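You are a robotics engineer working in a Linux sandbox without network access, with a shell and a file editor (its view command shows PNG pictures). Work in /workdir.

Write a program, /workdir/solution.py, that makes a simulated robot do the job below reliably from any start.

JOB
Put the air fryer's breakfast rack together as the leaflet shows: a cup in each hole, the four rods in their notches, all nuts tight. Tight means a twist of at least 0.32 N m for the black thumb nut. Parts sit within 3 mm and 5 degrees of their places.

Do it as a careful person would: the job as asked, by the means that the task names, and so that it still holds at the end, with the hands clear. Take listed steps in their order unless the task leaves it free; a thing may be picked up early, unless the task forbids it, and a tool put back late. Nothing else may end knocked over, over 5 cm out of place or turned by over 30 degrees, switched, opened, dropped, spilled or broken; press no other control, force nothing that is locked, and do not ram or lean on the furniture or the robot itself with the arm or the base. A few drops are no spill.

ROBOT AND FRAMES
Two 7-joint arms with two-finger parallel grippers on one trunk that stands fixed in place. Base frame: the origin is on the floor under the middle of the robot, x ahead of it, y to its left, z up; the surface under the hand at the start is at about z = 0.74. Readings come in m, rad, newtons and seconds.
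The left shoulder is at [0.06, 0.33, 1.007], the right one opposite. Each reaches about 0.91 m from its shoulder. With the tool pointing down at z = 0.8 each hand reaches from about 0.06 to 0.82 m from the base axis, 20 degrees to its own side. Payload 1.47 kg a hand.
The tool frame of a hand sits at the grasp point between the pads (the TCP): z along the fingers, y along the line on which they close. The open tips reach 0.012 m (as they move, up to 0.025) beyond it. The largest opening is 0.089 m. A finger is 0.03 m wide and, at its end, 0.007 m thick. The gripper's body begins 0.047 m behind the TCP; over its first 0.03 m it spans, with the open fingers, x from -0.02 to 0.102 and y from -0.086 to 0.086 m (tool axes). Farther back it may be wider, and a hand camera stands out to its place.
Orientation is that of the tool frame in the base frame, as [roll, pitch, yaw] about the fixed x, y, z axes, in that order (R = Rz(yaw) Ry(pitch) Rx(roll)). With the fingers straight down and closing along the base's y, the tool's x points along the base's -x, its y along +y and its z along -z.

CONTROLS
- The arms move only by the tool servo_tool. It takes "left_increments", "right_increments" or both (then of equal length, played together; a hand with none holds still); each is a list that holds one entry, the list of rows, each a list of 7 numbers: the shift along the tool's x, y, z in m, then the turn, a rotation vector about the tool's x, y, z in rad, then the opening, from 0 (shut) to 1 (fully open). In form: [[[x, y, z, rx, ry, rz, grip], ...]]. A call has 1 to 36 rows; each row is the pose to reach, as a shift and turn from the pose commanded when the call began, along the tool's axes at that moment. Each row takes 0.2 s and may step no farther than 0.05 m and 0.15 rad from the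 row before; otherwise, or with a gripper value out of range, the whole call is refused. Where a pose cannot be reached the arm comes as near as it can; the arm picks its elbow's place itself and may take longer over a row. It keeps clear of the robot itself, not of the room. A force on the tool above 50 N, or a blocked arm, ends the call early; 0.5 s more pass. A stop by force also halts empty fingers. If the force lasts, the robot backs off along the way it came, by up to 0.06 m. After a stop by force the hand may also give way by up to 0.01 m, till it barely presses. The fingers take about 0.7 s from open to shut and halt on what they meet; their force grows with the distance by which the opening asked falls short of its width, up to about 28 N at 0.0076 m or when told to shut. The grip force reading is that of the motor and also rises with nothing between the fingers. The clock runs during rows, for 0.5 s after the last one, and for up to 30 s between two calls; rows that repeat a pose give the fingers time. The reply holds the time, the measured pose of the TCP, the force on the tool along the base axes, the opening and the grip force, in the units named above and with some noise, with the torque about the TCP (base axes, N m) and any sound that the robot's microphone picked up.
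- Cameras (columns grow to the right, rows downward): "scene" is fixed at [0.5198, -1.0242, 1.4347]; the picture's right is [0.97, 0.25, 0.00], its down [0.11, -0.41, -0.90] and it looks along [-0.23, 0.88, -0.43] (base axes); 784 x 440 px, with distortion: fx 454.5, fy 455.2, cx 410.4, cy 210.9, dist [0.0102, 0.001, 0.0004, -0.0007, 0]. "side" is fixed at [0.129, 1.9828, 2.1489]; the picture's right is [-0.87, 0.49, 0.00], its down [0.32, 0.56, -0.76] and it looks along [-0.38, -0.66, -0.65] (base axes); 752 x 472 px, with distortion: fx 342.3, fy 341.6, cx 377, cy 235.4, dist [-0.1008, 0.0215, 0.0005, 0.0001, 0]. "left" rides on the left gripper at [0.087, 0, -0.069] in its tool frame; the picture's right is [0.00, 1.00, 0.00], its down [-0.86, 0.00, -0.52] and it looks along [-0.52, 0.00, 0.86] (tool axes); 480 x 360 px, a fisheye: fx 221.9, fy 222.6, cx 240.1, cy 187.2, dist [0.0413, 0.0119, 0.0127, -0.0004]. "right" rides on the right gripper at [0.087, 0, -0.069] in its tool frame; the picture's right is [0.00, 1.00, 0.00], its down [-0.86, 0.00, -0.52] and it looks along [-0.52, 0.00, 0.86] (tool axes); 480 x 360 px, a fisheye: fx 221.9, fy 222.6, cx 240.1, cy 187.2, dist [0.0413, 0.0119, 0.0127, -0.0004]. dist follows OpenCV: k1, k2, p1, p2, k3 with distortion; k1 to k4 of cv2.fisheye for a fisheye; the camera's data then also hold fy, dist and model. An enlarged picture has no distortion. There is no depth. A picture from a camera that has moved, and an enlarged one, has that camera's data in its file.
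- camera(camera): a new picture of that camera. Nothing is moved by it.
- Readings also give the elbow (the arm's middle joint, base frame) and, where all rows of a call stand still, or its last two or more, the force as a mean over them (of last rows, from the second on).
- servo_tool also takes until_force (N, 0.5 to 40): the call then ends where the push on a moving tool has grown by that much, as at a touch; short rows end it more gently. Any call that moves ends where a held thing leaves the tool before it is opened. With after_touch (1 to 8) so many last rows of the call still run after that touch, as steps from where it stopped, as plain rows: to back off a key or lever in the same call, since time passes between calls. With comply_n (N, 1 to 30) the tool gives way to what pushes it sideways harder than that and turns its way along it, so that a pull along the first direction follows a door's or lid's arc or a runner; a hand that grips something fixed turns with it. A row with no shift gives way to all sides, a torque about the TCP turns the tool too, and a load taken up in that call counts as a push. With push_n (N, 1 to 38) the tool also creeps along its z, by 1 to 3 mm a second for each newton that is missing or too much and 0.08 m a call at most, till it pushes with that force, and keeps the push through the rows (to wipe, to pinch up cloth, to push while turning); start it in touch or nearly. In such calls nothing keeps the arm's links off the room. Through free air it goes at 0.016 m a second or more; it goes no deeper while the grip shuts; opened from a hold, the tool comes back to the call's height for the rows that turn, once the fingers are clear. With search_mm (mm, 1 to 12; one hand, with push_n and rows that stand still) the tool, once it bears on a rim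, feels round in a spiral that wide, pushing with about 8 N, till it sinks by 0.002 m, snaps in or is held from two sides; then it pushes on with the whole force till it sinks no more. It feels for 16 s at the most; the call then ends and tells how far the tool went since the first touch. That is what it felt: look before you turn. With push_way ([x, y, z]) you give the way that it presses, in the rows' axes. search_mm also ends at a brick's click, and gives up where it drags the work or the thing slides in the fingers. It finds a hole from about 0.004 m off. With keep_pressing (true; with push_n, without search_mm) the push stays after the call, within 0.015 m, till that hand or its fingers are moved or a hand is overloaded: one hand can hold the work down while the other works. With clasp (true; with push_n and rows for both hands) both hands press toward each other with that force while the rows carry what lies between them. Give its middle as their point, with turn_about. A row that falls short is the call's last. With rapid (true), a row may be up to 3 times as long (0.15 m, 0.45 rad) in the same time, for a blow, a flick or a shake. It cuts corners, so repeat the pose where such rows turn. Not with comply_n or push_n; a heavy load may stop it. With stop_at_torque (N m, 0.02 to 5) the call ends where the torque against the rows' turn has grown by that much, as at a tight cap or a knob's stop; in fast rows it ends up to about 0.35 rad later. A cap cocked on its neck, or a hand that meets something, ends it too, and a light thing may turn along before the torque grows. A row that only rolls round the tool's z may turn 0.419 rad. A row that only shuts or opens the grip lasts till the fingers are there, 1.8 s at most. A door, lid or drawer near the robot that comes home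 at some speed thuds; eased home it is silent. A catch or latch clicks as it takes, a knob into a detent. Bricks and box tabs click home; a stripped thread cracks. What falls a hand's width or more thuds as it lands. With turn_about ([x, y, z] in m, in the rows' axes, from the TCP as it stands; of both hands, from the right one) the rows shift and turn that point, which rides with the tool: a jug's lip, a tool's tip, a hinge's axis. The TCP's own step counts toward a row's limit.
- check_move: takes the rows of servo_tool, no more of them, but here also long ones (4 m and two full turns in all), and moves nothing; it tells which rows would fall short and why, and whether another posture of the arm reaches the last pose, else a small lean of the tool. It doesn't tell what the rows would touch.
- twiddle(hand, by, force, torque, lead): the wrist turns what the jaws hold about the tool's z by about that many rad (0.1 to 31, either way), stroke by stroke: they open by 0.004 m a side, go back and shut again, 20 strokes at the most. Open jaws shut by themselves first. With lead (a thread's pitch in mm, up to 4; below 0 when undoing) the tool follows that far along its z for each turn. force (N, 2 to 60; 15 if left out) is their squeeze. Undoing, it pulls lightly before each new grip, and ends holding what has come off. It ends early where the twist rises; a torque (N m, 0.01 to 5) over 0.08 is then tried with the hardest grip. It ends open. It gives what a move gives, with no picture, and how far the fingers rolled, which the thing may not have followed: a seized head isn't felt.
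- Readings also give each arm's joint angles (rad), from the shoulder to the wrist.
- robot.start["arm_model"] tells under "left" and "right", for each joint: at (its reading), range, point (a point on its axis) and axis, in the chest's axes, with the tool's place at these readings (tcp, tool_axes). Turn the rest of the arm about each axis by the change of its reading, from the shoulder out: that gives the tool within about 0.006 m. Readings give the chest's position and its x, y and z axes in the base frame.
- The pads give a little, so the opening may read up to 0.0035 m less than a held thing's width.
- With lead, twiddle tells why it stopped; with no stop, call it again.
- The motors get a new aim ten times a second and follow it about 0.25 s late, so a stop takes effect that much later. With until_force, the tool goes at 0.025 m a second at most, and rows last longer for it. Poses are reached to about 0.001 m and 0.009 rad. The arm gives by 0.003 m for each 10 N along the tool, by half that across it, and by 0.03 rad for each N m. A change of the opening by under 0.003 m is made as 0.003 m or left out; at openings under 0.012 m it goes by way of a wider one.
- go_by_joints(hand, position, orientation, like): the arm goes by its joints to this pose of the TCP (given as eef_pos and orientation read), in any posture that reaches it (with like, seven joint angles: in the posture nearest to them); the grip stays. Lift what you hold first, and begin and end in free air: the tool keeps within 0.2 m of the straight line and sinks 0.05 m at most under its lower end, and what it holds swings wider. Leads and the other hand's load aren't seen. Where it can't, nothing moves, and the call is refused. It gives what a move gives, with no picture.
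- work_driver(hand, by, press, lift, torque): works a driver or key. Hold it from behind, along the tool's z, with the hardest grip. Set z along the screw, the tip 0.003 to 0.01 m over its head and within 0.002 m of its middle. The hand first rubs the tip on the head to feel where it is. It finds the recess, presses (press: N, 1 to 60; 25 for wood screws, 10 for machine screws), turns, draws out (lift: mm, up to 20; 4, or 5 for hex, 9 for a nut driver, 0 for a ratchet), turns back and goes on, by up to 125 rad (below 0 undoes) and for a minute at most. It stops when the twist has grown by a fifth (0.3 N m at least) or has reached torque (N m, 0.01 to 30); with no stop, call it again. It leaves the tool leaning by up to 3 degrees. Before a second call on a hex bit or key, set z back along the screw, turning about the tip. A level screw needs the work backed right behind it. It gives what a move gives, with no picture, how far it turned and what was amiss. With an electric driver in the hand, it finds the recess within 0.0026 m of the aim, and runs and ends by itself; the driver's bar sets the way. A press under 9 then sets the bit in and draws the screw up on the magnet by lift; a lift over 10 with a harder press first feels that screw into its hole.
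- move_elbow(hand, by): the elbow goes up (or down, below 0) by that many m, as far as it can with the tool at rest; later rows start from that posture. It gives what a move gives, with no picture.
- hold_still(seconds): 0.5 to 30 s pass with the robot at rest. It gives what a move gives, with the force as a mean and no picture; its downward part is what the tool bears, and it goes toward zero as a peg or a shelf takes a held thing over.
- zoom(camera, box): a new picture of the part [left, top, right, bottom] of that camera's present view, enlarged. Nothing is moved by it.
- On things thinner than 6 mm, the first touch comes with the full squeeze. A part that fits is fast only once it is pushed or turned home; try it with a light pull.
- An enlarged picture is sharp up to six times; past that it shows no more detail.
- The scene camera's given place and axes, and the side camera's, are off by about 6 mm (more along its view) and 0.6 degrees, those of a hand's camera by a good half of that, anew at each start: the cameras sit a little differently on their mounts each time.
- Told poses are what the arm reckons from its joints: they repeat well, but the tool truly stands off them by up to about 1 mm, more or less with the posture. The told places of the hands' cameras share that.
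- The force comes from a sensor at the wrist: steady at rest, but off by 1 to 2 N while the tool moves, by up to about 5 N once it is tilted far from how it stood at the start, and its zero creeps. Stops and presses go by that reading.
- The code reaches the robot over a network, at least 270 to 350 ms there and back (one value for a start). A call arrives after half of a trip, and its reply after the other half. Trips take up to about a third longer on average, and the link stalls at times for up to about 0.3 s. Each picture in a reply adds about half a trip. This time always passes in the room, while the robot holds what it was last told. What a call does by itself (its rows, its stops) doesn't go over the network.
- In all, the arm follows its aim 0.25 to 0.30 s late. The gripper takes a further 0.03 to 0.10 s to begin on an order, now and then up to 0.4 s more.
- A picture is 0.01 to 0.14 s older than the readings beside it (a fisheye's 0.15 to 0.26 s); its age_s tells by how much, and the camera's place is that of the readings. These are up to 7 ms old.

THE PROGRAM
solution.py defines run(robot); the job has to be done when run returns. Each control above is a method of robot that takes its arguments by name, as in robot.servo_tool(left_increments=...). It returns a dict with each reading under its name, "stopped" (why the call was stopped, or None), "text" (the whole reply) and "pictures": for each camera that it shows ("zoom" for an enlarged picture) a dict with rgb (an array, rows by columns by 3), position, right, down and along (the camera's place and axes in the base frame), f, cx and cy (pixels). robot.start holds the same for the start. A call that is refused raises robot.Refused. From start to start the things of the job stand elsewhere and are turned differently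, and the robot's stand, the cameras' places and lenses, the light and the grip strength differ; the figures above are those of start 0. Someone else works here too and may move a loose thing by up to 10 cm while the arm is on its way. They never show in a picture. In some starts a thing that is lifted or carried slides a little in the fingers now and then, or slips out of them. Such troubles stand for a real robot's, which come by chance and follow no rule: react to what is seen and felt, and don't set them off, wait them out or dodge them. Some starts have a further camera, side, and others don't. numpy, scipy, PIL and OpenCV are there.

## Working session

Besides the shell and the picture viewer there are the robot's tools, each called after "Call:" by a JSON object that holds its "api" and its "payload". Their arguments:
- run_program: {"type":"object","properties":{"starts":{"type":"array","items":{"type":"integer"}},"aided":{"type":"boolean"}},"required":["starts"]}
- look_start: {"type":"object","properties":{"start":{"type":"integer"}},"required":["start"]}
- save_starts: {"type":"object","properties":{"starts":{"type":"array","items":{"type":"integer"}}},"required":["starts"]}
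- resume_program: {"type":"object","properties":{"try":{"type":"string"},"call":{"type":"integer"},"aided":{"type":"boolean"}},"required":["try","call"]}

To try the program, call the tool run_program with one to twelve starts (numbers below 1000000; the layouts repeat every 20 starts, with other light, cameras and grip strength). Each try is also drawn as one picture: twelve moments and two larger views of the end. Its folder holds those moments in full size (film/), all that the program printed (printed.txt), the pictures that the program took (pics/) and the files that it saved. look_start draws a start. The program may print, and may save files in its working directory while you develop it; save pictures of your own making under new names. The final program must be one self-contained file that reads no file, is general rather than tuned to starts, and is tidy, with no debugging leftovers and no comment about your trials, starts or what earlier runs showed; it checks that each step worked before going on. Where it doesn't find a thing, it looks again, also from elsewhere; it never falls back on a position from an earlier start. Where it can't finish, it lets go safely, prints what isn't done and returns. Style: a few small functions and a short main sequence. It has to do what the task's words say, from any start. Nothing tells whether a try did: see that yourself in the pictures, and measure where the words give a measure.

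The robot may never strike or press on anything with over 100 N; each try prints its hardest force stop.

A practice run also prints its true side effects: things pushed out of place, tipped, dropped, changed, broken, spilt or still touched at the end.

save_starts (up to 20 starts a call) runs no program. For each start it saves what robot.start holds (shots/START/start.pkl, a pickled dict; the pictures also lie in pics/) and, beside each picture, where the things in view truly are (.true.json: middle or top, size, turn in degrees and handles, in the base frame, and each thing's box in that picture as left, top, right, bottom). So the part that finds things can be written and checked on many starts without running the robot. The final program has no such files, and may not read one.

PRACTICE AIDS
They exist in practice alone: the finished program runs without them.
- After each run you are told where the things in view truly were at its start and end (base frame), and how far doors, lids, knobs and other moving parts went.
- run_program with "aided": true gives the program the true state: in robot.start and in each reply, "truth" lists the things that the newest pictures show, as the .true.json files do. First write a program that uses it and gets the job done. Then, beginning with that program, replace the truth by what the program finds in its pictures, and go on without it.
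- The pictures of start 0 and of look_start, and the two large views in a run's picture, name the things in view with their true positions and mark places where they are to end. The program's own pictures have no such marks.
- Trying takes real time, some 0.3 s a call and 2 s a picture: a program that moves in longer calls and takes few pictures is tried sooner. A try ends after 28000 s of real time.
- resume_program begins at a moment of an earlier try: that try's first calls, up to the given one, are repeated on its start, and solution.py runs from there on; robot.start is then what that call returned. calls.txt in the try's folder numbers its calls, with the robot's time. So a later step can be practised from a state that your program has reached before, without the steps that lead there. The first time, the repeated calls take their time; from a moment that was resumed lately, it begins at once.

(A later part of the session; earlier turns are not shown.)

```bash
cd /workdir; cat src/1_*.py src/2_*.py src/3_*.py
```

```text
"""Assembles the air fryer's breakfast rack in the leaflet's order.

Every part is a list of model edges. The hand cameras find a part by matching these edges,
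measure how it sits in the fingers, and measure its place on the rack just before it goes in.

Poses are 4 x 4 matrices. A "hand" pose is the tool frame turned over, so that its z points up
and its x toward the camera when the fingers point down. A part's frame has z up, x along its
length and its origin in the middle of its top (a rod's: on its axis).
"""
from contextlib import suppress
from dataclasses import dataclass, replace
from typing import Callable

import cv2
import numpy as np
from scipy.optimize import least_squares
from scipy.spatial.transform import Rotation

TABLE = 0.74
POST_X, POST_Y = 0.092, 0.060
PLATE_TOP, CUP_TOP, ROD_AXIS, FRAME_TOP, KEEPER_TOP, POST_TOP = 0.020, 0.034, 0.0742, 0.083, 0.091, 0.100
NUT_TOP, NUT_LOOSE = 0.1073, 0.111
POSTS = [(POST_X, POST_Y), (-POST_X, -POST_Y), (POST_X, -POST_Y), (-POST_X, POST_Y)]
CUP_HOLES = [(x, y) for x in (0.0, 0.054, -0.054) for y in (0.032, -0.032)]
NOTCHES = (-0.0405, -0.0135, 0.0135, 0.0405)
TRAY = (0.164, 0.129)  # half the length and width of either tray of parts
MAX_GAP = 0.0888


class Trouble(Exception):
    """A step went wrong."""


class RackLost(Trouble):
    """The rack isn't where it was."""


# ---------------------------------------------------------------- poses

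def pose(x=0.0, y=0.0, z=0.0, yaw=0.0, pitch=0.0, roll=0.0):
    matrix = np.eye(4)
    matrix[:3, :3] = Rotation.from_euler("xyz", [roll, pitch, yaw]).as_matrix()
    matrix[:3, 3] = x, y, z
    return matrix


def twist(vector):
    """The pose made of a shift and a rotation vector."""
    matrix = pose(*vector[:3])
    matrix[:3, :3] = Rotation.from_rotvec(vector[3:]).as_matrix()
    return matrix


def untwist(matrix):
    return np.r_[matrix[:3, 3], Rotation.from_matrix(matrix[:3, :3]).as_rotvec()]


def apply(matrix, points):
    return np.asarray(points) @ matrix[:3, :3].T + matrix[:3, 3]


def heading(matrix):
    return np.arctan2(matrix[1, 0], matrix[0, 0])


def wrap(angle, period=2 * np.pi):
    return (angle + period / 2) % period - period / 2


def apart(a, b):
    """The level distance of two poses."""
    return np.linalg.norm(a[:2, 3] - b[:2, 3])


def tipped(place):
    return place[2, 2] < 0.8


inv = np.linalg.inv
FLIP = pose(roll=np.pi)

# ---------------------------------------------------------------- shapes
# An edge sample is [point, tangent, shade]. Shade is 1 where the tangent's left side (the inside
# of a loop) is the darker one, and 0 where that isn't known. "eye" is the camera in the part's frame.

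def arc(centre, radius, count, shade=0, middle=0.0, half=np.pi):
    angle = middle + half * ((2 * np.arange(count) + 1) / count - 1)
    cos, sin, zero = np.cos(angle), np.sin(angle), np.zeros(count)
    return np.c_[centre + radius * np.c_[cos, sin, zero], -sin, cos, zero, zero + shade]


def line(start, end, count, shade=0):
    span = np.subtract(end, start)
    points = start + (np.arange(count)[:, None] + 0.5) / count * span
    return np.c_[points, np.tile([*span / np.linalg.norm(span), shade], (count, 1))]


def outline(half_x, half_y, z, count, shade=0, corner=0.0):
    x, y = half_x - corner, half_y - corner
    short = max(6, int(count * half_y / half_x))
    edges = [line((s * x, s * half_y, z), (-s * x, s * half_y, z), count, shade) for s in (1, -1)]
    edges += [line((s * half_x, -s * y, z), (s * half_x, s * y, z), short, shade) for s in (1, -1)]
    if corner:
        edges += [arc((sx * x, sy * y, z), corner, 3, shade, np.arctan2(sy, sx), np.pi / 4)
                  for sx in (1, -1) for sy in (1, -1)]
    return np.vstack(edges)


def barrel(eye, start, end, radius, count):
    """The two contour lines of a cylinder."""
    axis = np.subtract(end, start) / np.linalg.norm(np.subtract(end, start))
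    toward = eye - start - axis * ((eye - start) @ axis)
    distance = np.linalg.norm(toward) + 1e-9
    cos = min(radius / distance, 0.99)
    side = np.sqrt(1 - cos ** 2) * np.cross(axis, toward)
    shifts = [radius / distance * (cos * toward + s * side) for s in (1, -1)]
    return np.vstack([line(start + shift, end + shift, count) for shift in shifts])


def cone(eye, top, bottom, height, count, shade=0):
    """The contour of an upright cone with these radii, and the near side of its rim."""
    toward = np.arctan2(eye[1], eye[0])
    half = np.arccos(np.clip((top + (top - bottom) * eye[2] / height) / (np.hypot(*eye[:2]) + 1e-9), -1, 1))
    edges = [arc((0, 0, 0), top, count, shade, toward + np.pi, np.pi - half)] if eye[2] > 0 else []
    if half > 0.4 or not edges:
        edges += [arc((0, 0, -height), bottom, count * 2 // 3, shade, toward, half),
                  arc((0, 0, 0), top, count // 2, 0, toward, half)]
        for angle in (toward + half, toward - half):
            way = np.array([np.cos(angle), np.sin(angle), 0])
            edges.append(line(top * way, bottom * way - (0, 0, height), count // 4))
    return np.vstack(edges)


def post_edges(eye, x=0.0, y=0.0):
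    return np.vstack([arc((x, y, POST_TOP), 0.002, 16),
                      barrel(eye, (x, y, 0.091), (x, y, 0.099), 0.003, 7),
                      barrel(eye, (x, y, 0.084), (x, y, 0.090), 0.003, 3),
                      barrel(eye, (x, y, 0.030), (x, y, 0.080), 0.003, 10)])


def tray_edges(eye):
    return outline(*TRAY, 0, 40, 0, 0.012)


def rim_edges(eye):
    return outline(0.1067, 0.0736, 0.0123, 30, 1, 0.011)


def base_edges(eye):
    collars = [arc((x, y, 0.0182), 0.0064, 20) for x, y in POSTS]
    return np.vstack([rim_edges(eye), *collars, *(post_edges(eye, x, y) for x, y in POSTS)])


def plate_edges(eye):
    return np.vstack([outline(0.102, 0.070, 0, 30), *(arc((x, y, 0), 0.0039, 14) for x, y in POSTS),
                      *(arc((x, y, 0), 0.0208, 32) for x, y in CUP_HOLES)])


def plated_edges(eye):
    return plate_edges(eye) + (0, 0, PLATE_TOP, 0, 0, 0, 0)


def cup_edges(eye):
    return np.vstack([cone(eye, 0.022, 0.0171, 0.030, 36), arc((0, 0, 0.0011), 0.0205, 30)])


def frame_edges(eye):
    edges = []
    for s in (1, -1):
        x = s * POST_Y
        edges += [arc((x, 0, 0), 0.0065, 24), arc((x, 0, 0), 0.0036, 20, 1),
                  barrel(eye, (x, 0, -0.003), (x, 0, -0.061), 0.0065, 8)]
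        if np.hypot(eye[0] - x, eye[1]) > 0.012:
            edges.append(arc((x, 0, -0.062), 0.0065, 8, 0, np.arctan2(eye[1], eye[0] - x), 1.1))
        for start, end in ((0.0, 0.0083), (0.0187, 0.0353), (0.0457, 0.053)):
            edges += [line((s * start, y, 0), (s * end, y, 0), int(400 * (end - start))) for y in (0.0015, -0.0015)]
    edges += [line((x + s, -0.0012, 0), (x + s, 0.0012, 0), 2) for x in NOTCHES for s in (0.0051, -0.0051)]
    return np.vstack(edges)


def rod_edges(eye):
    edges = [barrel(eye, (-0.087, 0, 0), (0.087, 0, 0), 0.006, 30)]
    toward = np.arctan2(eye[1], eye[2])
    for s in (1, -1):
        edges.append(barrel(eye, (s * 0.091, 0, 0), (s * 0.097, 0, 0), 0.0025, 6))
        for x, radius, count in ((0.0885, 0.0057, 14), (0.0986, 0.0022, 8)):
            edges.append(arc((0, 0, s * x), radius, count, 0, toward, 1.2)[:, [2, 1, 0, 5, 4, 3, 6]])
    return np.vstack(edges)


def keeper_edges(eye):
    return np.vstack([outline(0.070, 0.008, 0, 30), *(arc((x, 0, 0), 0.004, 24) for x in (POST_Y, -POST_Y))])


def nut_outline(eye):
    return cone(eye, 0.0126, 0.0126, 0.010, 32, 1)


def nut_edges(eye):
    flutes = [(radius * np.cos(k * np.pi / 18), radius * np.sin(k * np.pi / 18), -0.0011)
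              for k, radius in enumerate([0.01297, 0.01225] * 19)]
    return np.vstack([arc((0, 0, 0), 0.00327, 36), *(line(a, b, 2) for a, b in zip(flutes[:36], flutes[1:]))])


def tipped_cup_edges(eye):
    return cone(eye, 0.022, 0.0171, 0.030, 36)


def tipped_frame_edges(eye):
    y = np.copysign(0.0015, eye[1])
    edges = [line((-0.053, y, -0.038), (0.053, y, -0.038), 24)]
    for x in (POST_Y, -POST_Y):
        edges.append(barrel(eye, (x, 0, -0.002), (x, 0, -0.060), 0.0065, 10))
        edges += [arc((x, 0, z), 0.0065, 5, 0, np.arctan2(eye[1], eye[0] - x), 1.0) for z in (0, -0.062)]
    for x in NOTCHES:
        edges.append(line((x - 0.003, y, -0.011), (x + 0.003, y, -0.011), 2))
        for s in (1, -1):
            edges += [line((x + s * 0.0055, y, 0), (x + s * 0.013, y, 0), 3),
                      line((x + s * 0.0031, y, -0.003), (x + s * 0.0031, y, -0.011), 3)]
    return np.vstack(edges)


def tipped_keeper_edges(eye):
    y = np.copysign(0.008, eye[1])
    edges = [line((x, y, 0), (x, y, -0.008), 6) for x in (0.07, -0.07)]
    for z, far in ((0, eye[2] > 0), (-0.008, eye[2] < -0.008)):
        edges.append(line((-0.07, -y if far else y, z), (0.07, -y if far else y, z), 30))
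        if far:
            edges += [line((x, y, z), (x, -y, z), 3) for x in (0.07, -0.07)]
    return np.vstack(edges)


def tipped_nut_edges(eye):
    edges, above = [cone(eye, 0.0127, 0.0127, 0.0094, 36)], eye[2] / np.linalg.norm(eye)
    if above > 0.2:
        edges.append(arc((0, 0, 0), 0.00327, 20))
    if above < 0.55:
        edges.append(arc((0, 0, -0.016), 0.0068, 10, 0, np.arctan2(eye[1], eye[0]), 0.8))
    return np.vstack(edges)


def on_its_side(shape):
    return lambda eye: shape(eye[[0, 2, 1]])[:, [0, 2, 1, 3, 5, 4, 6]]


def squashed(shape, share):
    return lambda eye: shape(eye) * (1, share, 1, 1, share, 1, 1)


def block(x, y, z):
    """A box from its three spans, as its two far corners; it hides what lies behind it."""
    return np.sort(np.array([x, y, z], float), axis=1).T


def tip_reach(gap):
    """How far the fingertips reach beyond the grasp point."""
    return np.interp(gap, [0, 0.013, 0.027, 0.044, 0.062, MAX_GAP], [0.0243, 0.025, 0.025, 0.0235, 0.0206, 0.012])


def gripper_blocks(gap):
    tip, face = -tip_reach(gap), gap / 2
    blocks = [block((-0.03, 0.024), (-0.06, 0.06), (0.044, 0.06))]
    for s in (1, -1):
        blocks += [block((-0.016, 0.016), (s * (face - 0.0005), s * (face + 0.008)), (tip - 0.001, tip + 0.04)),
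                   block((-0.009, 0.009), (s * face, s * (face + 0.014)), (tip + 0.006, tip + 0.045)),
                   block((-0.015, 0.015), (s * face, s * (face + 0.04)), (tip + 0.04, 0.06))]
    return blocks

# ---------------------------------------------------------------- vision

def camera_pose(picture):
    matrix = pose(*picture["position"])
    axes = np.c_[picture["right"], picture["down"], picture["along"]]
    matrix[:3, :3] = Rotation.from_matrix(axes).as_matrix()
    return matrix


def pixels(lens, points):
    """Where points, given in the camera's frame, show in its picture."""
    flat, depth = points[..., :2], np.maximum(points[..., 2:], 1e-4)
    if lens.get("model") == "fisheye":
        radius = np.linalg.norm(flat, axis=-1, keepdims=True) + 1e-12
        angle = np.arctan2(radius, depth)
        flat = flat / radius * angle * np.polyval([*lens["dist"][::-1], 1], angle ** 2)
    else:
        flat = flat / depth
    return flat * (lens["f"], lens.get("fy", lens["f"])) + (lens["cx"], lens["cy"])


def gradients(image):
    """The colour gradients along x and y, and the strength from which one counts as an edge."""
    smooth = cv2.GaussianBlur(16 * np.sqrt(image.astype(np.float32) + 4), (0, 0), 0.9)
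    gx, gy = (cv2.Sobel(smooth, -1, dx, 1 - dx, scale=1 / 8) for dx in (1, 0))
    grain = np.sqrt((gx ** 2 + gy ** 2).sum(axis=2))[image.max(axis=2) > 0]
    return gx, gy, float(np.clip(1.5 * np.median(grain), 0.8, 3.0)) if grain.size else 3.0


def edge_maps(gx, gy, floor, spread):
    """Edge strength from 0 to 1: 16 maps by the way that it gets lighter, then 8 for either way."""
    xx, xy, yy = (gx * gx).sum(axis=2), (gx * gy).sum(axis=2), (gy * gy).sum(axis=2)
    light_x, light_y = gx.sum(axis=2), gy.sum(axis=2)
    kernel = cv2.getStructuringElement(cv2.MORPH_ELLIPSE, (2 * spread + 1,) * 2)
    maps = np.empty((24, *xx.shape), np.float32)
    for k in range(8):
        cos, sin = np.float32(np.cos(k * np.pi / 8)), np.float32(np.sin(k * np.pi / 8))
        across = np.maximum(cos * cos * xx + 2 * cos * sin * xy + sin * sin * yy, 0)
        edge = np.maximum(np.sqrt(across) - np.sqrt(np.maximum(xx + yy - across, 0)) - floor / 2, 0)
        edge /= edge + 2 * floor
        rising = cos * light_x + sin * light_y > 0
        for index, strength in ((k, edge * rising), (k + 8, edge * ~rising), (k + 16, edge)):
            maps[index] = cv2.GaussianBlur(cv2.dilate(strength, kernel), (0, 0), 0.6 * spread)
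    return maps


def map_index(normal, shade):
    way = np.round(np.arctan2(normal[:, 1], normal[:, 0]) * 8 / np.pi).astype(int)
    return np.where(shade > 0, way % 16, 16 + way % 8)


class View:
    """A picture with its camera's pose, and the boxes that hide things in it."""

    def __init__(self, picture, camera, screens=()):
        self.picture, self.camera, self.screens = picture, camera, list(screens)
        self.gx, self.gy, self.floor = gradients(picture["rgb"])
        self.size = np.array(self.gx.shape[1::-1])

    def project(self, place, points):
        return pixels(self.picture, apply(inv(self.camera) @ place, points))

    def hidden(self, points):
        """Which points of the base frame lie behind a box."""
        hidden = np.zeros(len(points), bool)
        for place, blocks in self.screens:
            eye = apply(inv(place), self.camera[:3, 3])
            rays = apply(inv(place), points) - eye + 1e-12
            crossing = (np.array(blocks) - eye)[:, :, None] / rays
            enter, leave = crossing.min(axis=1).max(axis=2), crossing.max(axis=1).min(axis=2)
            hidden |= ((enter < leave) & (leave > 0) & (enter < 0.995)).any(axis=0)
        return hidden

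    def edges(self, shape, place):
        """A shape's visible edge samples: their points, pixels, normals in the picture and shades."""
        edges = shape(apply(inv(place), self.camera[:3, 3]))
        at = self.project(place, edges[:, :3])
        tangent = self.project(place, edges[:, :3] + 1e-5 * edges[:, 3:6]) - at
        normal = tangent[:, ::-1] * (-1, 1) / (np.linalg.norm(tangent, axis=1, keepdims=True) + 1e-12)
        shown = ((at > 3) & (at < self.size - 4)).all(axis=1) & ~self.hidden(apply(place, edges[:, :3]))
        return edges[shown, :3], at[shown], normal[shown], edges[shown, 6]

    def scale(self, place, points):
        """Pixels to the metre at these points."""
        return self.picture["f"] / np.median(apply(inv(self.camera) @ place, points)[:, 2])

    def match(self, at, normal, shade, window):
        """How far along each normal the picture has its edge, and how sure that edge is."""
        steps = np.arange(-round(2 * window) - 2, round(2 * window) + 3) / 2
        slope = 0
        for aside in (-1.5, 0, 1.5):
            grid = (at + aside * normal[:, ::-1] * (1, -1))[:, None] + steps[:, None] * normal[:, None]
            gx, gy = (cv2.remap(g, grid.astype(np.float32), None, cv2.INTER_LINEAR) for g in (self.gx, self.gy))
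            slope = slope + (gx * normal[:, None, :1] + gy * normal[:, None, 1:]) / 3
        strength = np.linalg.norm(slope, axis=2) * ((slope.sum(axis=2) > 0) | (shade[:, None] == 0))
        middle = strength[:, 2:-2]
        peak = (middle > strength[:, 1:-3]) & (middle >= strength[:, 3:-1]) & (middle > self.floor)
        sureness = peak * middle / (middle + 3 * self.floor)
        best = np.argmax(sureness * np.exp(-0.8 * (steps[2:-2] / window) ** 2), axis=1)
        rows = np.arange(len(at))
        before, top, after = (strength[rows, best + k] for k in (0, 2, 4))
        fine = np.clip((after - before) / np.maximum(2 * (2 * top - before - after), 1e-6), -0.5, 0.5)
        return steps[best + 2] + fine, sureness[rows, best]


def refine(views, shape, start, prior, slack, windows):
    """Pulls a shape's edges onto those of the views. Returns its pose and the share that matches."""
    place, share = start, 0.0
    for window in windows:
        rows = []
        for view in views:
            points, at, normal, shade = view.edges(shape, place)
            if len(points):
                scale = view.scale(place, points)
                reach = np.clip(window * scale, 2.5, 25)
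                moves = [((view.project(place @ twist(1e-5 * way), points) - at) * normal).sum(axis=1) / 1e-5
                         for way in np.eye(6)]
                rows.append(np.c_[(*moves, *view.match(at, normal, shade, reach),
                                   np.tile([max(0.6, reach / 4), 0.8 + 0.00015 * scale], (len(at), 1)))])
        if sum(map(len, rows)) < 12:
            return start, 0.0
        rows = np.vstack(rows)
        slopes, (offset, sureness, soft, near) = rows[:, :6] * slack, rows[:, 6:].T
        strayed, step = untwist(inv(prior) @ place) / slack, np.zeros(6)
        for _ in range(5):
            weight = 0.15 * sureness / soft ** 2 / (1 + ((offset - slopes @ step) / soft) ** 2)
            step = np.linalg.solve(slopes.T * weight @ slopes + np.eye(6), slopes.T * weight @ offset - strayed)
        place = place @ twist(step * slack)
        share = np.mean((sureness > 0) & (abs(offset - slopes @ step) < near))
    return place, share


def best_of(fits):
    return max(fits, key=lambda found: found[1], default=(None, 0.0))


def fit(views, shape, guess, slack, tries=4):
    """The best pose of a shape within the slack (3 shifts, 3 turns, in its axes) round a guess."""
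    slack = np.maximum(slack, 1e-6)
    trials = np.random.default_rng(0).uniform(-1, 1, (5000, 6)) * slack
    trials[:1500] *= np.linspace(0, 0.6, 1500)[:, None]
    turns = Rotation.from_rotvec(trials[:, 3:]).as_matrix()
    score, grain = np.zeros(len(trials)), max(slack[:3].max() / 8, 0.0004)
    for view in views:
        points, _, normal, shade = (a[::2] for a in view.edges(shape, guess))
        if len(points):
            maps = edge_maps(view.gx, view.gy, view.floor, int(np.clip(grain * view.scale(guess, points), 1, 12)))
            at = view.project(guess, points @ turns.transpose(0, 2, 1) + trials[:, None, :3])
            at = np.clip(at + 0.5, 0, view.size - 1).astype(int)
            score += maps[map_index(normal, shade), at[..., 1], at[..., 0]].sum(axis=1)
    fits = []
    for _ in range(tries):
        best = trials[np.argmax(score)]
        score[(abs(trials - best)[:, :3].max(axis=1) < 2 * grain)] -= score.max() * 0.1
        windows = np.r_[2.0, 1.5, 1.0, 0.7] * grain
        fits.append(refine(views, shape, guess @ twist(best), guess, slack, [*windows, 0.0005, 0.0004, 0.0003]))
    return best_of(fits)


def track(views, shape, guess, slack):
    """Fits a shape near where it should be and, if that matches poorly, in a wider range too."""
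    near = fit(views, shape, guess, slack)
    return near if near[1] > 0.72 else best_of([near, fit(views, shape, guess, 3 * np.array(slack))])


def template(shape, cell):
    """A shape's top edges in three groups: its long sides, its ends, and where its sides must not go on."""
    edges = shape(np.array([0, 0, 10.0]))
    edges = edges[(abs(edges[:, 5]) < 0.1) & (abs(edges[:, 2] - edges[0, 2]) < 0.0065)]
    edges = edges[np.unique(np.round(edges[:, :2] / (2 * cell)), axis=0, return_index=True)[1]]
    end = edges[:, 0].max()
    long = (abs(edges[:, 3]) > 0.999) & (abs(edges[:, 0]) < 0.7 * end)
    if long.sum() < 8:
        return edges, edges, edges[:0]
    side = abs(edges[long, 1]).max()
    beyond = [line((s * (end + 0.002), y, 0), (s * (end + 0.014), y, 0), 4) for s in (1, -1) for y in (side, -side)]
    return edges[long], edges[~long], np.vstack(beyond)


def scan(view, shape, level, middle, span, yaws, paint=None):
    """Searches a level plane for a shape. Returns (score, pose) of its likeliest places."""
    cell = 0.0012
    groups = template(shape, cell)
    half, border = int(span / cell), int(np.hypot(*np.vstack(groups)[:, :2].T).max() / cell) + 2
    grid = np.arange(-half - border, half + border + 1) * cell
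    x, y = np.meshgrid(middle[0] + grid, middle[1] - grid)
    at = view.project(np.eye(4), np.dstack([x, y, np.full_like(x, TABLE + level)])).astype(np.float32)
    image = cv2.remap(view.picture["rgb"], at, None, cv2.INTER_LINEAR)
    maps, size, inner = edge_maps(*gradients(image), 1), 2 * half + 1, np.s_[border:-border, border:-border]
    best, best_yaw = np.zeros((2, size, size), np.float32)
    for yaw in yaws:
        means = np.zeros((3, size, size), np.float32)
        for mean, edges in zip(means, groups):
            points, tangent = (apply(pose(yaw=yaw), part)[:, :2] * (1, -1) for part in (edges[:, :3], edges[:, 3:6]))
            index = map_index(tangent[:, ::-1] * (-1, 1), edges[:, 6])
            for k, (column, row) in zip(index, np.round(points / cell).astype(int) + border):
                mean += maps[k, row:row + size, column:column + size]
            mean /= max(len(edges), 1)
        score = np.sqrt(means[0] * np.maximum(means[1] - 0.7 * means[2], 0))
        best_yaw[score > best] = yaw
        best = np.maximum(best, score)
    if paint:
        best *= paint(image.astype(np.float32))[inner]
    peaks = (best >= cv2.dilate(best, np.ones((17, 17)))) & (best > 0.1)
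    hits = sorted(zip(best[peaks], x[inner][peaks], y[inner][peaks], best_yaw[peaks]), reverse=True)
    return [(score, pose(x, y, TABLE + level, yaw)) for score, x, y, yaw in hits[:12]]
```

```bash
cd /workdir; cat src/4_*.py src/5_*.py src/6_*.py
```

```text
# ---------------------------------------------------------------- arms

class Arm:
    """One arm with its gripper and its hand camera."""

    def __init__(self, robot, side):
        self.robot, self.side = robot, side
        self.sign = 1 if side == "left" else -1
        self.shoulder = np.add(robot.start["arm_model"][side]["point"][0], robot.start["chest position"])
        self.read(robot.start)
        self.aim, self.opening = self.pose.copy(), MAX_GAP
        self.lens = robot.start["pictures"][side]
        self.told_mount = self.mount = inv(self.pose) @ camera_pose(self.lens)
        self.tray = None
        self.grip = None    # the held part's pose in the hand
        self.source = None  # where that part can be put back
        self.lost = None    # where the hand was when a part slipped out
        self.bumps = []     # where the fingers have met something

    def read(self, reply):
        roll, pitch, yaw = reply[self.side + "_orientation"]
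        self.pose = pose(*reply[self.side + "_eef_pos"], yaw, pitch, roll) @ FLIP
        self.gap = reply[self.side + "_finger_gap"]
        self.squeeze = reply[self.side + "_gripper_force"]  # dev
        self.force = np.array(reply[self.side + "_ft_force"])  # dev
        self.torque = np.array(reply[self.side + "_ft_torque"])
        return reply

    def bearing(self, hand):
        return np.arctan2(*(hand[:2, 3] - self.shoulder[:2])[::-1])

    def turn(self, hand):
        """The wrist's turn from the middle of its range in this hand pose."""
        return wrap(heading(hand) - self.bearing(hand))

    def reachable(self, hand):
        """This hand pose, drawn toward the shoulder if it lies beyond the arm's reach."""
        hand, way = hand.copy(), hand[:2, 3] - self.shoulder[:2]
        reach = 0.064 + np.sqrt(0.648 ** 2 - (hand[2, 3] + 0.247 - self.shoulder[2]) ** 2)
        hand[:2, 3] += way * (np.clip(np.linalg.norm(way), 0.2, reach) / np.linalg.norm(way) - 1)
        return hand

    def swing(self, hand):
        """Goes through free air by the joints, into the posture with the elbow on top."""
        like = [-self.sign * self.bearing(hand), 0, 0, 2, 0, 1.1, self.sign * self.turn(hand)]
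        angles = Rotation.from_matrix((hand @ FLIP)[:3, :3]).as_euler("xyz")
        try:
            reply = self.robot.go_by_joints(hand=self.side, position=hand[:3, 3].tolist(), orientation=angles.tolist(),
                                            like=list(map(float, like)))
        except self.robot.Refused as refusal:
            note("REFUSED", refusal)
            return self.go(hand)
        self.aim = hand
        return self.ended(reply)

    def ended(self, reply):
        """Takes in the reply to a move. Returns whether a touch ended it."""
        stopped = self.read(reply)["stopped"]
        if stopped or apart(self.pose, self.aim) > 0.004:
            self.aim = self.pose.copy()
        if stopped and "left the tool" in stopped:
            self.grip, self.lost = None, self.pose
        if stopped and not any(words in stopped for words in ("as much as was asked", "it sank")):
            raise Trouble(stopped)
        return bool(stopped)

    def go(self, *targets, step=0.04, rest=0, **options):
        """Moves through these hand poses in straight lines. Returns whether a touch ended the move."""
        poses = []
        for start, end in zip((self.aim, *targets), targets):
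            move = untwist(inv(start) @ end)
            count = int(max(np.linalg.norm(move[:3]) / step, np.linalg.norm(move[3:]) / min(10 * step, 0.14))) + 1
            poses += [start @ twist(move * k / count) for k in range(1, count + 1)]
        poses += [poses[-1] if poses else self.aim] * rest
        for first in range(0, len(poses), 36):
            batch = poses[first:first + 36]
            moves = [untwist(FLIP @ inv(self.aim) @ hand @ FLIP) for hand in batch]
            rows = [[*map(float, move), self.opening / MAX_GAP] for move in moves]
            self.aim = batch[-1]
            if self.ended(self.robot.servo_tool(**{self.side + "_increments": [rows]}, **options)):
                return True
        return False

    def arrive(self, target, within=0.0005):
        """Comes down to a pose with a last step that is too large for the servo to round off."""
        for _ in range(3):
            self.go(target @ pose(z=0.005, yaw=0.03), target, rest=1, step=0.02)
            error = untwist(inv(target) @ self.pose)
            if np.linalg.norm(error[:2]) + 0.06 * abs(error[5]) < within:
                return
            self.aim = self.aim @ twist(0.5 * error)

    def feel_in(self):
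        """Feels round on what has stopped the held part, till that sinks on."""
        self.go(rest=3, push_n=4, search_mm=2)
        self.aim = self.pose.copy()

    def jaws(self, gap):
        self.opening = float(np.clip(gap, 0, MAX_GAP))
        for _ in range(4):
            before = self.gap
            self.go(rest=4 if self.opening < self.gap else 2)
            note("jaws", gap, self.gap, self.squeeze)
            if abs(self.gap - before) < 0.0003 or abs(self.gap - self.opening) < 0.001:
                return

    def view(self, picture, screens):
        camera = camera_pose(picture) @ inv(self.told_mount) @ self.mount
        return View(picture, camera, [(self.pose, gripper_blocks(self.gap)), *screens])

    def look(self, screens=()):
        return self.view(self.robot.camera(camera=self.side)["pictures"][self.side], screens)

    def zoom(self, points, margin=0.012, screens=()):
        """An enlarged view of these points of the base frame."""
        seen = apply(inv(self.pose @ self.mount), points)
        depth = np.maximum(seen[:, 2:], 0.3 * np.linalg.norm(seen, axis=1, keepdims=True))
        low, high = ((seen[:, :2] - margin) / depth).min(axis=0), ((seen[:, :2] + margin) / depth).max(axis=0)
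        low, high = np.clip([low, high], -1.3, 1.3)
        middle, half = (low + high) / 2, max(0.19, (high - low).max() / 2)
        corners = pixels(self.lens, np.array([[*(middle + half * np.array(way)), 1]
                                              for way in ((-1, -1), (1, -1), (-1, 1), (1, 1))]))
        size = np.array(self.lens["rgb"].shape[1::-1])
        low = np.clip([corners[[0, 2], 0].max(), corners[[0, 1], 1].max()], 0, size - 24)
        high = np.clip([corners[[1, 3], 0].min(), corners[[2, 3], 1].min()], low + 24, size)
        reply = self.robot.zoom(camera=self.side, box=[int(round(side)) for side in (*low, *high)])
        return self.view(reply["pictures"]["zoom"], screens)
# ---------------------------------------------------------------- parts

def redness(image):
    return cv2.blur(((image[..., 0] > 1.6 * image[..., 1] + 4) * 1.0).astype(np.float32), (21, 21))


def darkness(image):
    grey = cv2.blur(image.max(axis=2), (9, 9))
    return np.clip(2.5 * (1 - grey / (cv2.dilate(grey, np.ones((31, 31))) + 1)), 0, 1) * (1 - redness(image))


@dataclass
class Kind:
    name: str
    side: str        # the hand that handles it
    shape: Callable
    blocks: list     # the boxes with which it hides other things
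    level: float     # the height of its origin where it lies ready
    below: float     # from its origin down to its bottom
    width: float     # between the fingers
    room: float      # the jaws' opening round it before it is gripped
    depth: float     # how far the fingertips go below its origin
    entry: float     # the height on the rack at which its bottom meets what takes it
    peek: tuple      # from there to where the camera sees its place past it
    holders: tuple = ()  # where its tray has holders for it
    tipped_shape: Callable = None
    round: bool = False
    paint: Callable = None
    pinch: float = 0.009  # how far the jaws are told to close past its width
    spin: float = 0.03    # the slack in its turn when its shape is fitted

    def shape_for(self, place):
        return self.tipped_shape if tipped(place) else self.shape


PLATE = Kind("cup plate", "left", plate_edges,
             [block((-0.104, 0.104), (y - half, y + half), (-0.002, -0.0001))
              for y, half in ((-0.061, 0.012), (0, 0.015), (0.061, 0.012))]
             + [block((x - half, x + half), (-0.07, 0.07), (-0.002, -0.0001))
                for x, half in ((-0.0875, 0.0165), (-0.027, 0.01), (0.027, 0.01), (0.0875, 0.0165))]
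             + [block((-0.02, 0.02), (-0.005, 0.005), (0, 0.02))],
             0.017, 0.002, 0.012, 0.030, -0.003, POST_TOP, (0.064, 0, 0.07))
CUP = Kind("egg cup", "left", cup_edges, [block((-0.021, 0.021), (-0.021, 0.021), (-0.03, 0))],
           0.034, 0.030, 0.042, 0.058, 0.009, PLATE_TOP, (0, 0, 0.10),
           tipped_shape=tipped_cup_edges, round=True, paint=redness, pinch=0.008, spin=0)
FRAME = Kind("side frame", "right", frame_edges,
             [block((x - 0.007, x + 0.007), (-0.007, 0.007), (-0.062, 0)) for x in (POST_Y, -POST_Y)]
             + [block((-0.06, 0.06), (-0.002, 0.002), (-0.038, 0))],
             0.066, 0.062, 0.003, 0.022, 0.022, POST_TOP, (-0.03, 0.028, 0.02),
             holders=((0.098, 0.045), (0.138, 0.045)), tipped_shape=tipped_frame_edges)
ROD = Kind("sausage rod", "right", rod_edges, [block((-0.099, 0.099), (-0.006, 0.006), (-0.006, 0.006))],
           0.018, 0.006, 0.012, 0.026, 0.004, FRAME_TOP - 0.003, (-0.02, 0, 0.06),
           holders=((-0.023, 0), (-0.061, 0), (-0.099, 0), (-0.137, 0)))
KEEPER = Kind("keeper bar", "right", keeper_edges, [block((-0.07, 0.07), (-0.008, 0.008), (-0.008, 0))],
              0.020, 0.008, 0.016, 0.032, 0.0065, POST_TOP, (-0.045, 0.03, 0.04),
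              holders=((0.018, 0.045), (0.056, 0.045)), tipped_shape=tipped_keeper_edges)
NUT = Kind("thumb nut", "right", nut_edges, [block((-0.013, 0.013), (-0.013, 0.013), (-0.016, 0))],
           0.018, 0.016, 0.026, 0.040, 0.009, POST_TOP, (-0.04, 0, 0.02),
           tipped_shape=tipped_nut_edges, round=True, paint=darkness, spin=0.18)
# ---------------------------------------------------------------- finding things

TRAVEL = TABLE + 0.21  # a hand at this height carries any part clear of everything on the table
YAWS = np.radians(np.arange(0, 180, 2))
AROUND = np.array([(0, 0), (0.07, 0.08), (-0.07, -0.08)])  # from where else to look


def raised(hand, height=TRAVEL):
    hand = hand.copy()
    hand[2, 3] = max(hand[2, 3], height)
    return hand


def on_table(place):
    return pose(*place[:2, 3], TABLE, heading(place))


def easiest(arm, places):
    return min(places, key=lambda place: abs(arm.turn(place)))


def travel(arm, target, height=TRAVEL):
    """Goes up, across and down."""
    target = arm.reachable(target)
    if arm.aim[2, 3] < height - 0.002:
        arm.go(arm.reachable(raised(arm.aim, height)))
    arm.swing(arm.reachable(raised(target, height)))
    arm.go(target, rest=1)


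def park(arm):
    aside = pose(0.36, 0.48 * arm.sign, 1.02)
    if np.linalg.norm(arm.aim - aside) > 0.02:
        travel(arm, aside)


def survey(arm, middle, height=0.98):
    """A wide view of the table round a point."""
    travel(arm, easiest(arm, [pose(*middle, height, yaw) @ pose(0.01) for yaw in (np.pi / 2, -np.pi / 2)]))
    return arm.look()


class Rack:
    """The base, where it was last seen, the parts on it and the arms that build it."""

    def __init__(self, arms):
        self.arms, self.pose, self.parts = arms, None, []
        self.unchecked = False  # whether a part may have been left on the next seat

    def other(self, arm):
        return self.arms[arm is self.arms[0]]

    def screens(self):
        return [(self.pose @ place, kind.blocks) for kind, place in self.parts]

    def corners(self):
        return apply(self.pose, [(1.16 * x, 1.23 * y, 0.012) for x, y in POSTS] + [(x, y, POST_TOP) for x, y in POSTS])

    def post(self, x, y):
        return apply(self.pose, [(x, y, POST_TOP), (x, y, 0.085 if len(self.parts) > 7 else 0.02)])


def find_tray(arm, rack):
    """Finds the tray of parts on this arm's side of the rack."""
    for middle in (0.46, rack.pose[1, 3] + 0.28 * arm.sign) + AROUND:
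        view = survey(arm, middle, 1.06)
        hits = scan(view, tray_edges, 0.008, middle, 0.16, np.radians(np.arange(-30, 30, 1.5)))[:3]
        place, share = best_of(fit([view], tray_edges, hit, (0.006, 0.006, 0.004, 0, 0, 0.03), 2) for _, hit in hits)
        note("tray", place[:3, 3] * 1e3, np.degrees(heading(place)), share)
        if share > 0.7:
            arm.tray = on_table(place)
            return
    raise Trouble(f"the {arm.side} tray is not to be seen")


def find_rack(arm, rack):
    """Finds the rack by its rim, or by the plate once that is on."""
    shape, level, enough = (plated_edges, PLATE_TOP, 0.5) if rack.parts else (rim_edges, 0.0123, 0.7)
    last = pose(0.48, 0.08) if rack.pose is None else rack.pose
    for middle in last[:2, 3] + AROUND:
        view, fits = survey(arm, middle, 1.04), []
        for _, hit in scan(view, shape, level, middle, 0.2, YAWS)[:3]:
            hit = pose(*hit[:2, 3], TABLE, heading(last) + wrap(heading(hit) - heading(last), np.pi))
            view.screens[1:] = [(hit @ place, kind.blocks) for kind, place in rack.parts[1:]]
            fits.append(fit([view], shape, hit, (0.006, 0.006, 0.015, 0, 0, 0.04), 2))
        place, share = best_of(fits)
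        note("rack found", [((p[:3, 3] * 1e3).round(), round(np.degrees(heading(p)), 1), round(q, 2)) for p, q in fits])
        if share > enough:
            rack.pose = on_table(place)
            return
    raise Trouble("the rack is not to be seen")


def calibrate(arm, rack):
    """Finds how the hand camera truly sits, from views of the bare base from several sides."""
    views = []
    for turn, aside in ((0, 0.06), (0, -0.06), (1.9, 0), (-1.9, 0)):
        travel(arm, pose(*rack.pose[:2, 3], TRAVEL, arm.bearing(rack.pose) + turn) @ pose(-0.005, aside))
        views.append(arm.zoom(rack.corners(), 0.02))
    marks = np.array([(x, y, z) for x, y in POSTS for z in (0.01, POST_TOP)])

    def gaps(unknown):
        base = apply(rack.pose @ pose(*unknown[6:8], 0, unknown[8]), marks)
        return np.ravel([apply(view.camera @ twist(unknown[:6]) @ inv(view.camera) @ place, marks) - base
                         for view, (place, _) in zip(views, fits)])

    guesses = [fit([view], rim_edges, rack.pose, (0.016, 0.016, 0.016, 0.01, 0.01, 0.04))[0] for view in views]
    for slack in ((0.003, 0.003, 0.004, 0.02, 0.02, 0.01), (0.001, 0.001, 0.001, 0.006, 0.006, 0.004)):
        fits = [fit([view], base_edges, guess, slack) for view, guess in zip(views, guesses)]
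        answer = least_squares(gaps, np.zeros(9), loss="soft_l1", f_scale=0.0003)
        rack.pose = rack.pose @ pose(*answer.x[6:8], 0, answer.x[8])
        arm.mount = arm.mount @ twist(answer.x[:6])
        for view in views:
            view.camera = view.camera @ twist(answer.x[:6])
        guesses = [rack.pose] * len(views)
    note("calibrated", arm.side, untwist(inv(arm.told_mount) @ arm.mount) * 1e3, "rms", np.std(answer.fun) * 1e3, np.array([f[1] for f in fits]), rack.pose[:2, 3] * 1e3, np.degrees(heading(rack.pose)))
    if min(share for _, share in fits) < 0.55 or np.std(answer.fun) > 0.0005:
        arm.mount = arm.told_mount
        raise Trouble("the views of the base don't agree")


def get_bearings(arm, rack):
    """Lets an arm find the base, the true place of its camera and its tray."""
    park(rack.other(arm))
    find_rack(arm, rack)
    calibrate(arm, rack)
    find_tray(arm, rack)


def search(arm, rack, kind, middle):
    """The likely places of loose parts of a kind round a point, the best first."""
    view, found = survey(arm, middle), []
    ways = [(nut_outline if kind is NUT else kind.shape, kind.level, [0] if kind.round else YAWS, 0)]
    if kind.tipped_shape and not kind.round:
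        ways.append((on_its_side(kind.tipped_shape), 0.016, np.r_[YAWS, YAWS + np.pi], -np.pi / 2))
    slack = (0.004, 0.003, 0.004, 0, 0, 0) if kind.round else (0.004, 0.003, 0.008, 0.1, 0.05, 0.03)
    for shape, level, yaws, roll in ways:
        for score, place in scan(view, shape, level, middle, 0.24, yaws, kind.paint)[:8]:
            if (abs(apply(inv(rack.pose), place[:3, 3])[:2]) > (0.11, 0.08)).any():
                place, share = fit([view], shape, place, slack, 2)
                found.append((score * share, place @ pose(roll=roll)))
    found.sort(key=lambda hit: -hit[0])
    note(kind.name, "candidates", [(np.round(p[:2, 3], 3).tolist(), round(np.degrees(heading(p))), "T" * int(tipped(p)), round(float(a), 2)) for a, p in found[:7]])
    return [place for score, place in found[:7] if score > 0.5 * found[0][0]]


def facing(arm, kind, place, others):
    """The part's pose, turned within its symmetry to suit the wrist and to keep the fingers off other things."""
    if not kind.round:
        return place if tipped(place) else easiest(arm, [place, place @ pose(yaw=np.pi)])
    things = [other[:3, 3] for other in others if apart(other, place) > 0.01]
    spots = np.array([*things, *arm.bumps, *apply(arm.tray, tray_edges(None)[:, :3])])
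    radii = np.where(np.arange(len(spots)) < len(things), kind.width / 2, 0)

    def cost(option):
        from_finger = abs(abs(apply(inv(option), spots)[:, :2]) - (0, kind.room / 2 + 0.006))
        room = np.linalg.norm(np.maximum(from_finger - (0.015, 0.007), 0), axis=1) - radii
        return abs(arm.turn(option)) * 0.002 + np.maximum(0.008 - room, 0).sum()

    return min((pose(*place[:3, 3], arm.bearing(place) + turn) for turn in np.arange(-1.6, 1.7, 0.2)), key=cost)


def candidates(arm, rack, kind):
    """Places at which to look for a loose part: where one has fallen, the tray's holders, then all round."""
    lost, arm.lost = arm.lost, None
    if lost is not None:
        places = search(arm, rack, kind, lost[:2, 3])
        for place in sorted(places, key=lambda place: apart(place, lost))[:3]:
            yield facing(arm, kind, place, places)
    taken = sum(other is kind for other, _ in rack.parts)
    for x, y in kind.holders[taken:] + kind.holders[:taken]:
        yield facing(arm, kind, arm.tray @ pose(x, y, kind.level, np.pi / 2), [])
    for middle in arm.tray[:2, 3] - (0, 0.1 * (kind is NUT)) + AROUND:
        places = search(arm, rack, kind, middle)
        for place in places:
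            yield facing(arm, kind, place, places)


def extent(kind, place):
    corners = np.array(kind.blocks).reshape(-1, 3)
    low, high = corners.min(axis=0), corners.max(axis=0)
    return apply(place, [(x, y, z) for x in (low[0], high[0]) for y in (low[1], high[1]) for z in (low[2], high[2])])


def views_of(arm, kind, place, margin, screens=()):
    """Enlarged views of a part: one of each half where it is long."""
    corners = extent(kind, place)
    if kind.round:
        return [arm.zoom(corners, margin, screens)]
    middles = (corners[:4] + corners[4:]) / 2
    return [arm.zoom(np.vstack([half, middles]), margin, screens) for half in (corners[:4], corners[4:])]


def hover(arm, place, aside=0.0):
    """Brings the camera close over a place."""
    height = max(place[2, 3] + 0.1, TABLE + 0.145)
    travel(arm, pose(*place[:2, 3], height, heading(place)) @ pose(-0.02, aside), TABLE + 0.15)


def inspect(arm, kind, place, screens=()):
    """Measures a part that sits about as expected. Returns None if it doesn't."""
    hover(arm, place)
    views = views_of(arm, kind, place, 0.008, screens)
    seen, share = fit(views, kind.shape, place, (0.005, 0.004, 0.004, 0, 0, kind.spin))
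    note(kind.name, "seen at", seen[:3, 3] * 1e3, np.degrees(heading(seen)).round(1), round(share, 2))
    if share > 0.7:
        return pose(*seen[:3, 3], heading(place)) if kind.round else seen
    return None


def examine(arm, kind, place, screens=()):
    """Measures, from two sides, a part that may lie askew or have tipped over. Returns None if there is none."""
    views, guesses, slack = [], [place], (0.008, 0.008, 0.008, 0.2, 0.1, 0.1)
    for aside in (0.04, -0.04):
        hover(arm, place, aside)
        views += views_of(arm, kind, place, 0.02, screens)
    if kind.round:
        slack = (0.4 * kind.below, 0.4 * kind.below, 0.4 * kind.below, 0.25, 0.2, 0)
        guesses += [place @ pose(0, 0, -0.4 * kind.below, yaw, tilt) @ pose(z=0.4 * kind.below)
                    for tilt in (0.8, 1.5) for yaw in np.arange(12) * np.pi / 6]
    seen, _ = best_of(fit(views, kind.shape_for(guess), guess, slack, 2) for guess in guesses)
    seen, share = fit(views, kind.shape_for(guesses[-1]), seen, np.array(slack) / 3)
    note(kind.name, "examined", seen[:3, 3] * 1e3, np.degrees(Rotation.from_matrix(seen[:3, :3]).as_euler("xyz")).round(1), round(share, 2))
    if share > 0.62:
        return pose(*seen[:3, 3], heading(place)) if kind.round and not tipped(seen) else seen
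    return None


def locate(arm, kind, place):
    seen = inspect(arm, kind, place) if place[2, 2] > 0.99 else None
    return examine(arm, kind, place) if seen is None else seen
```

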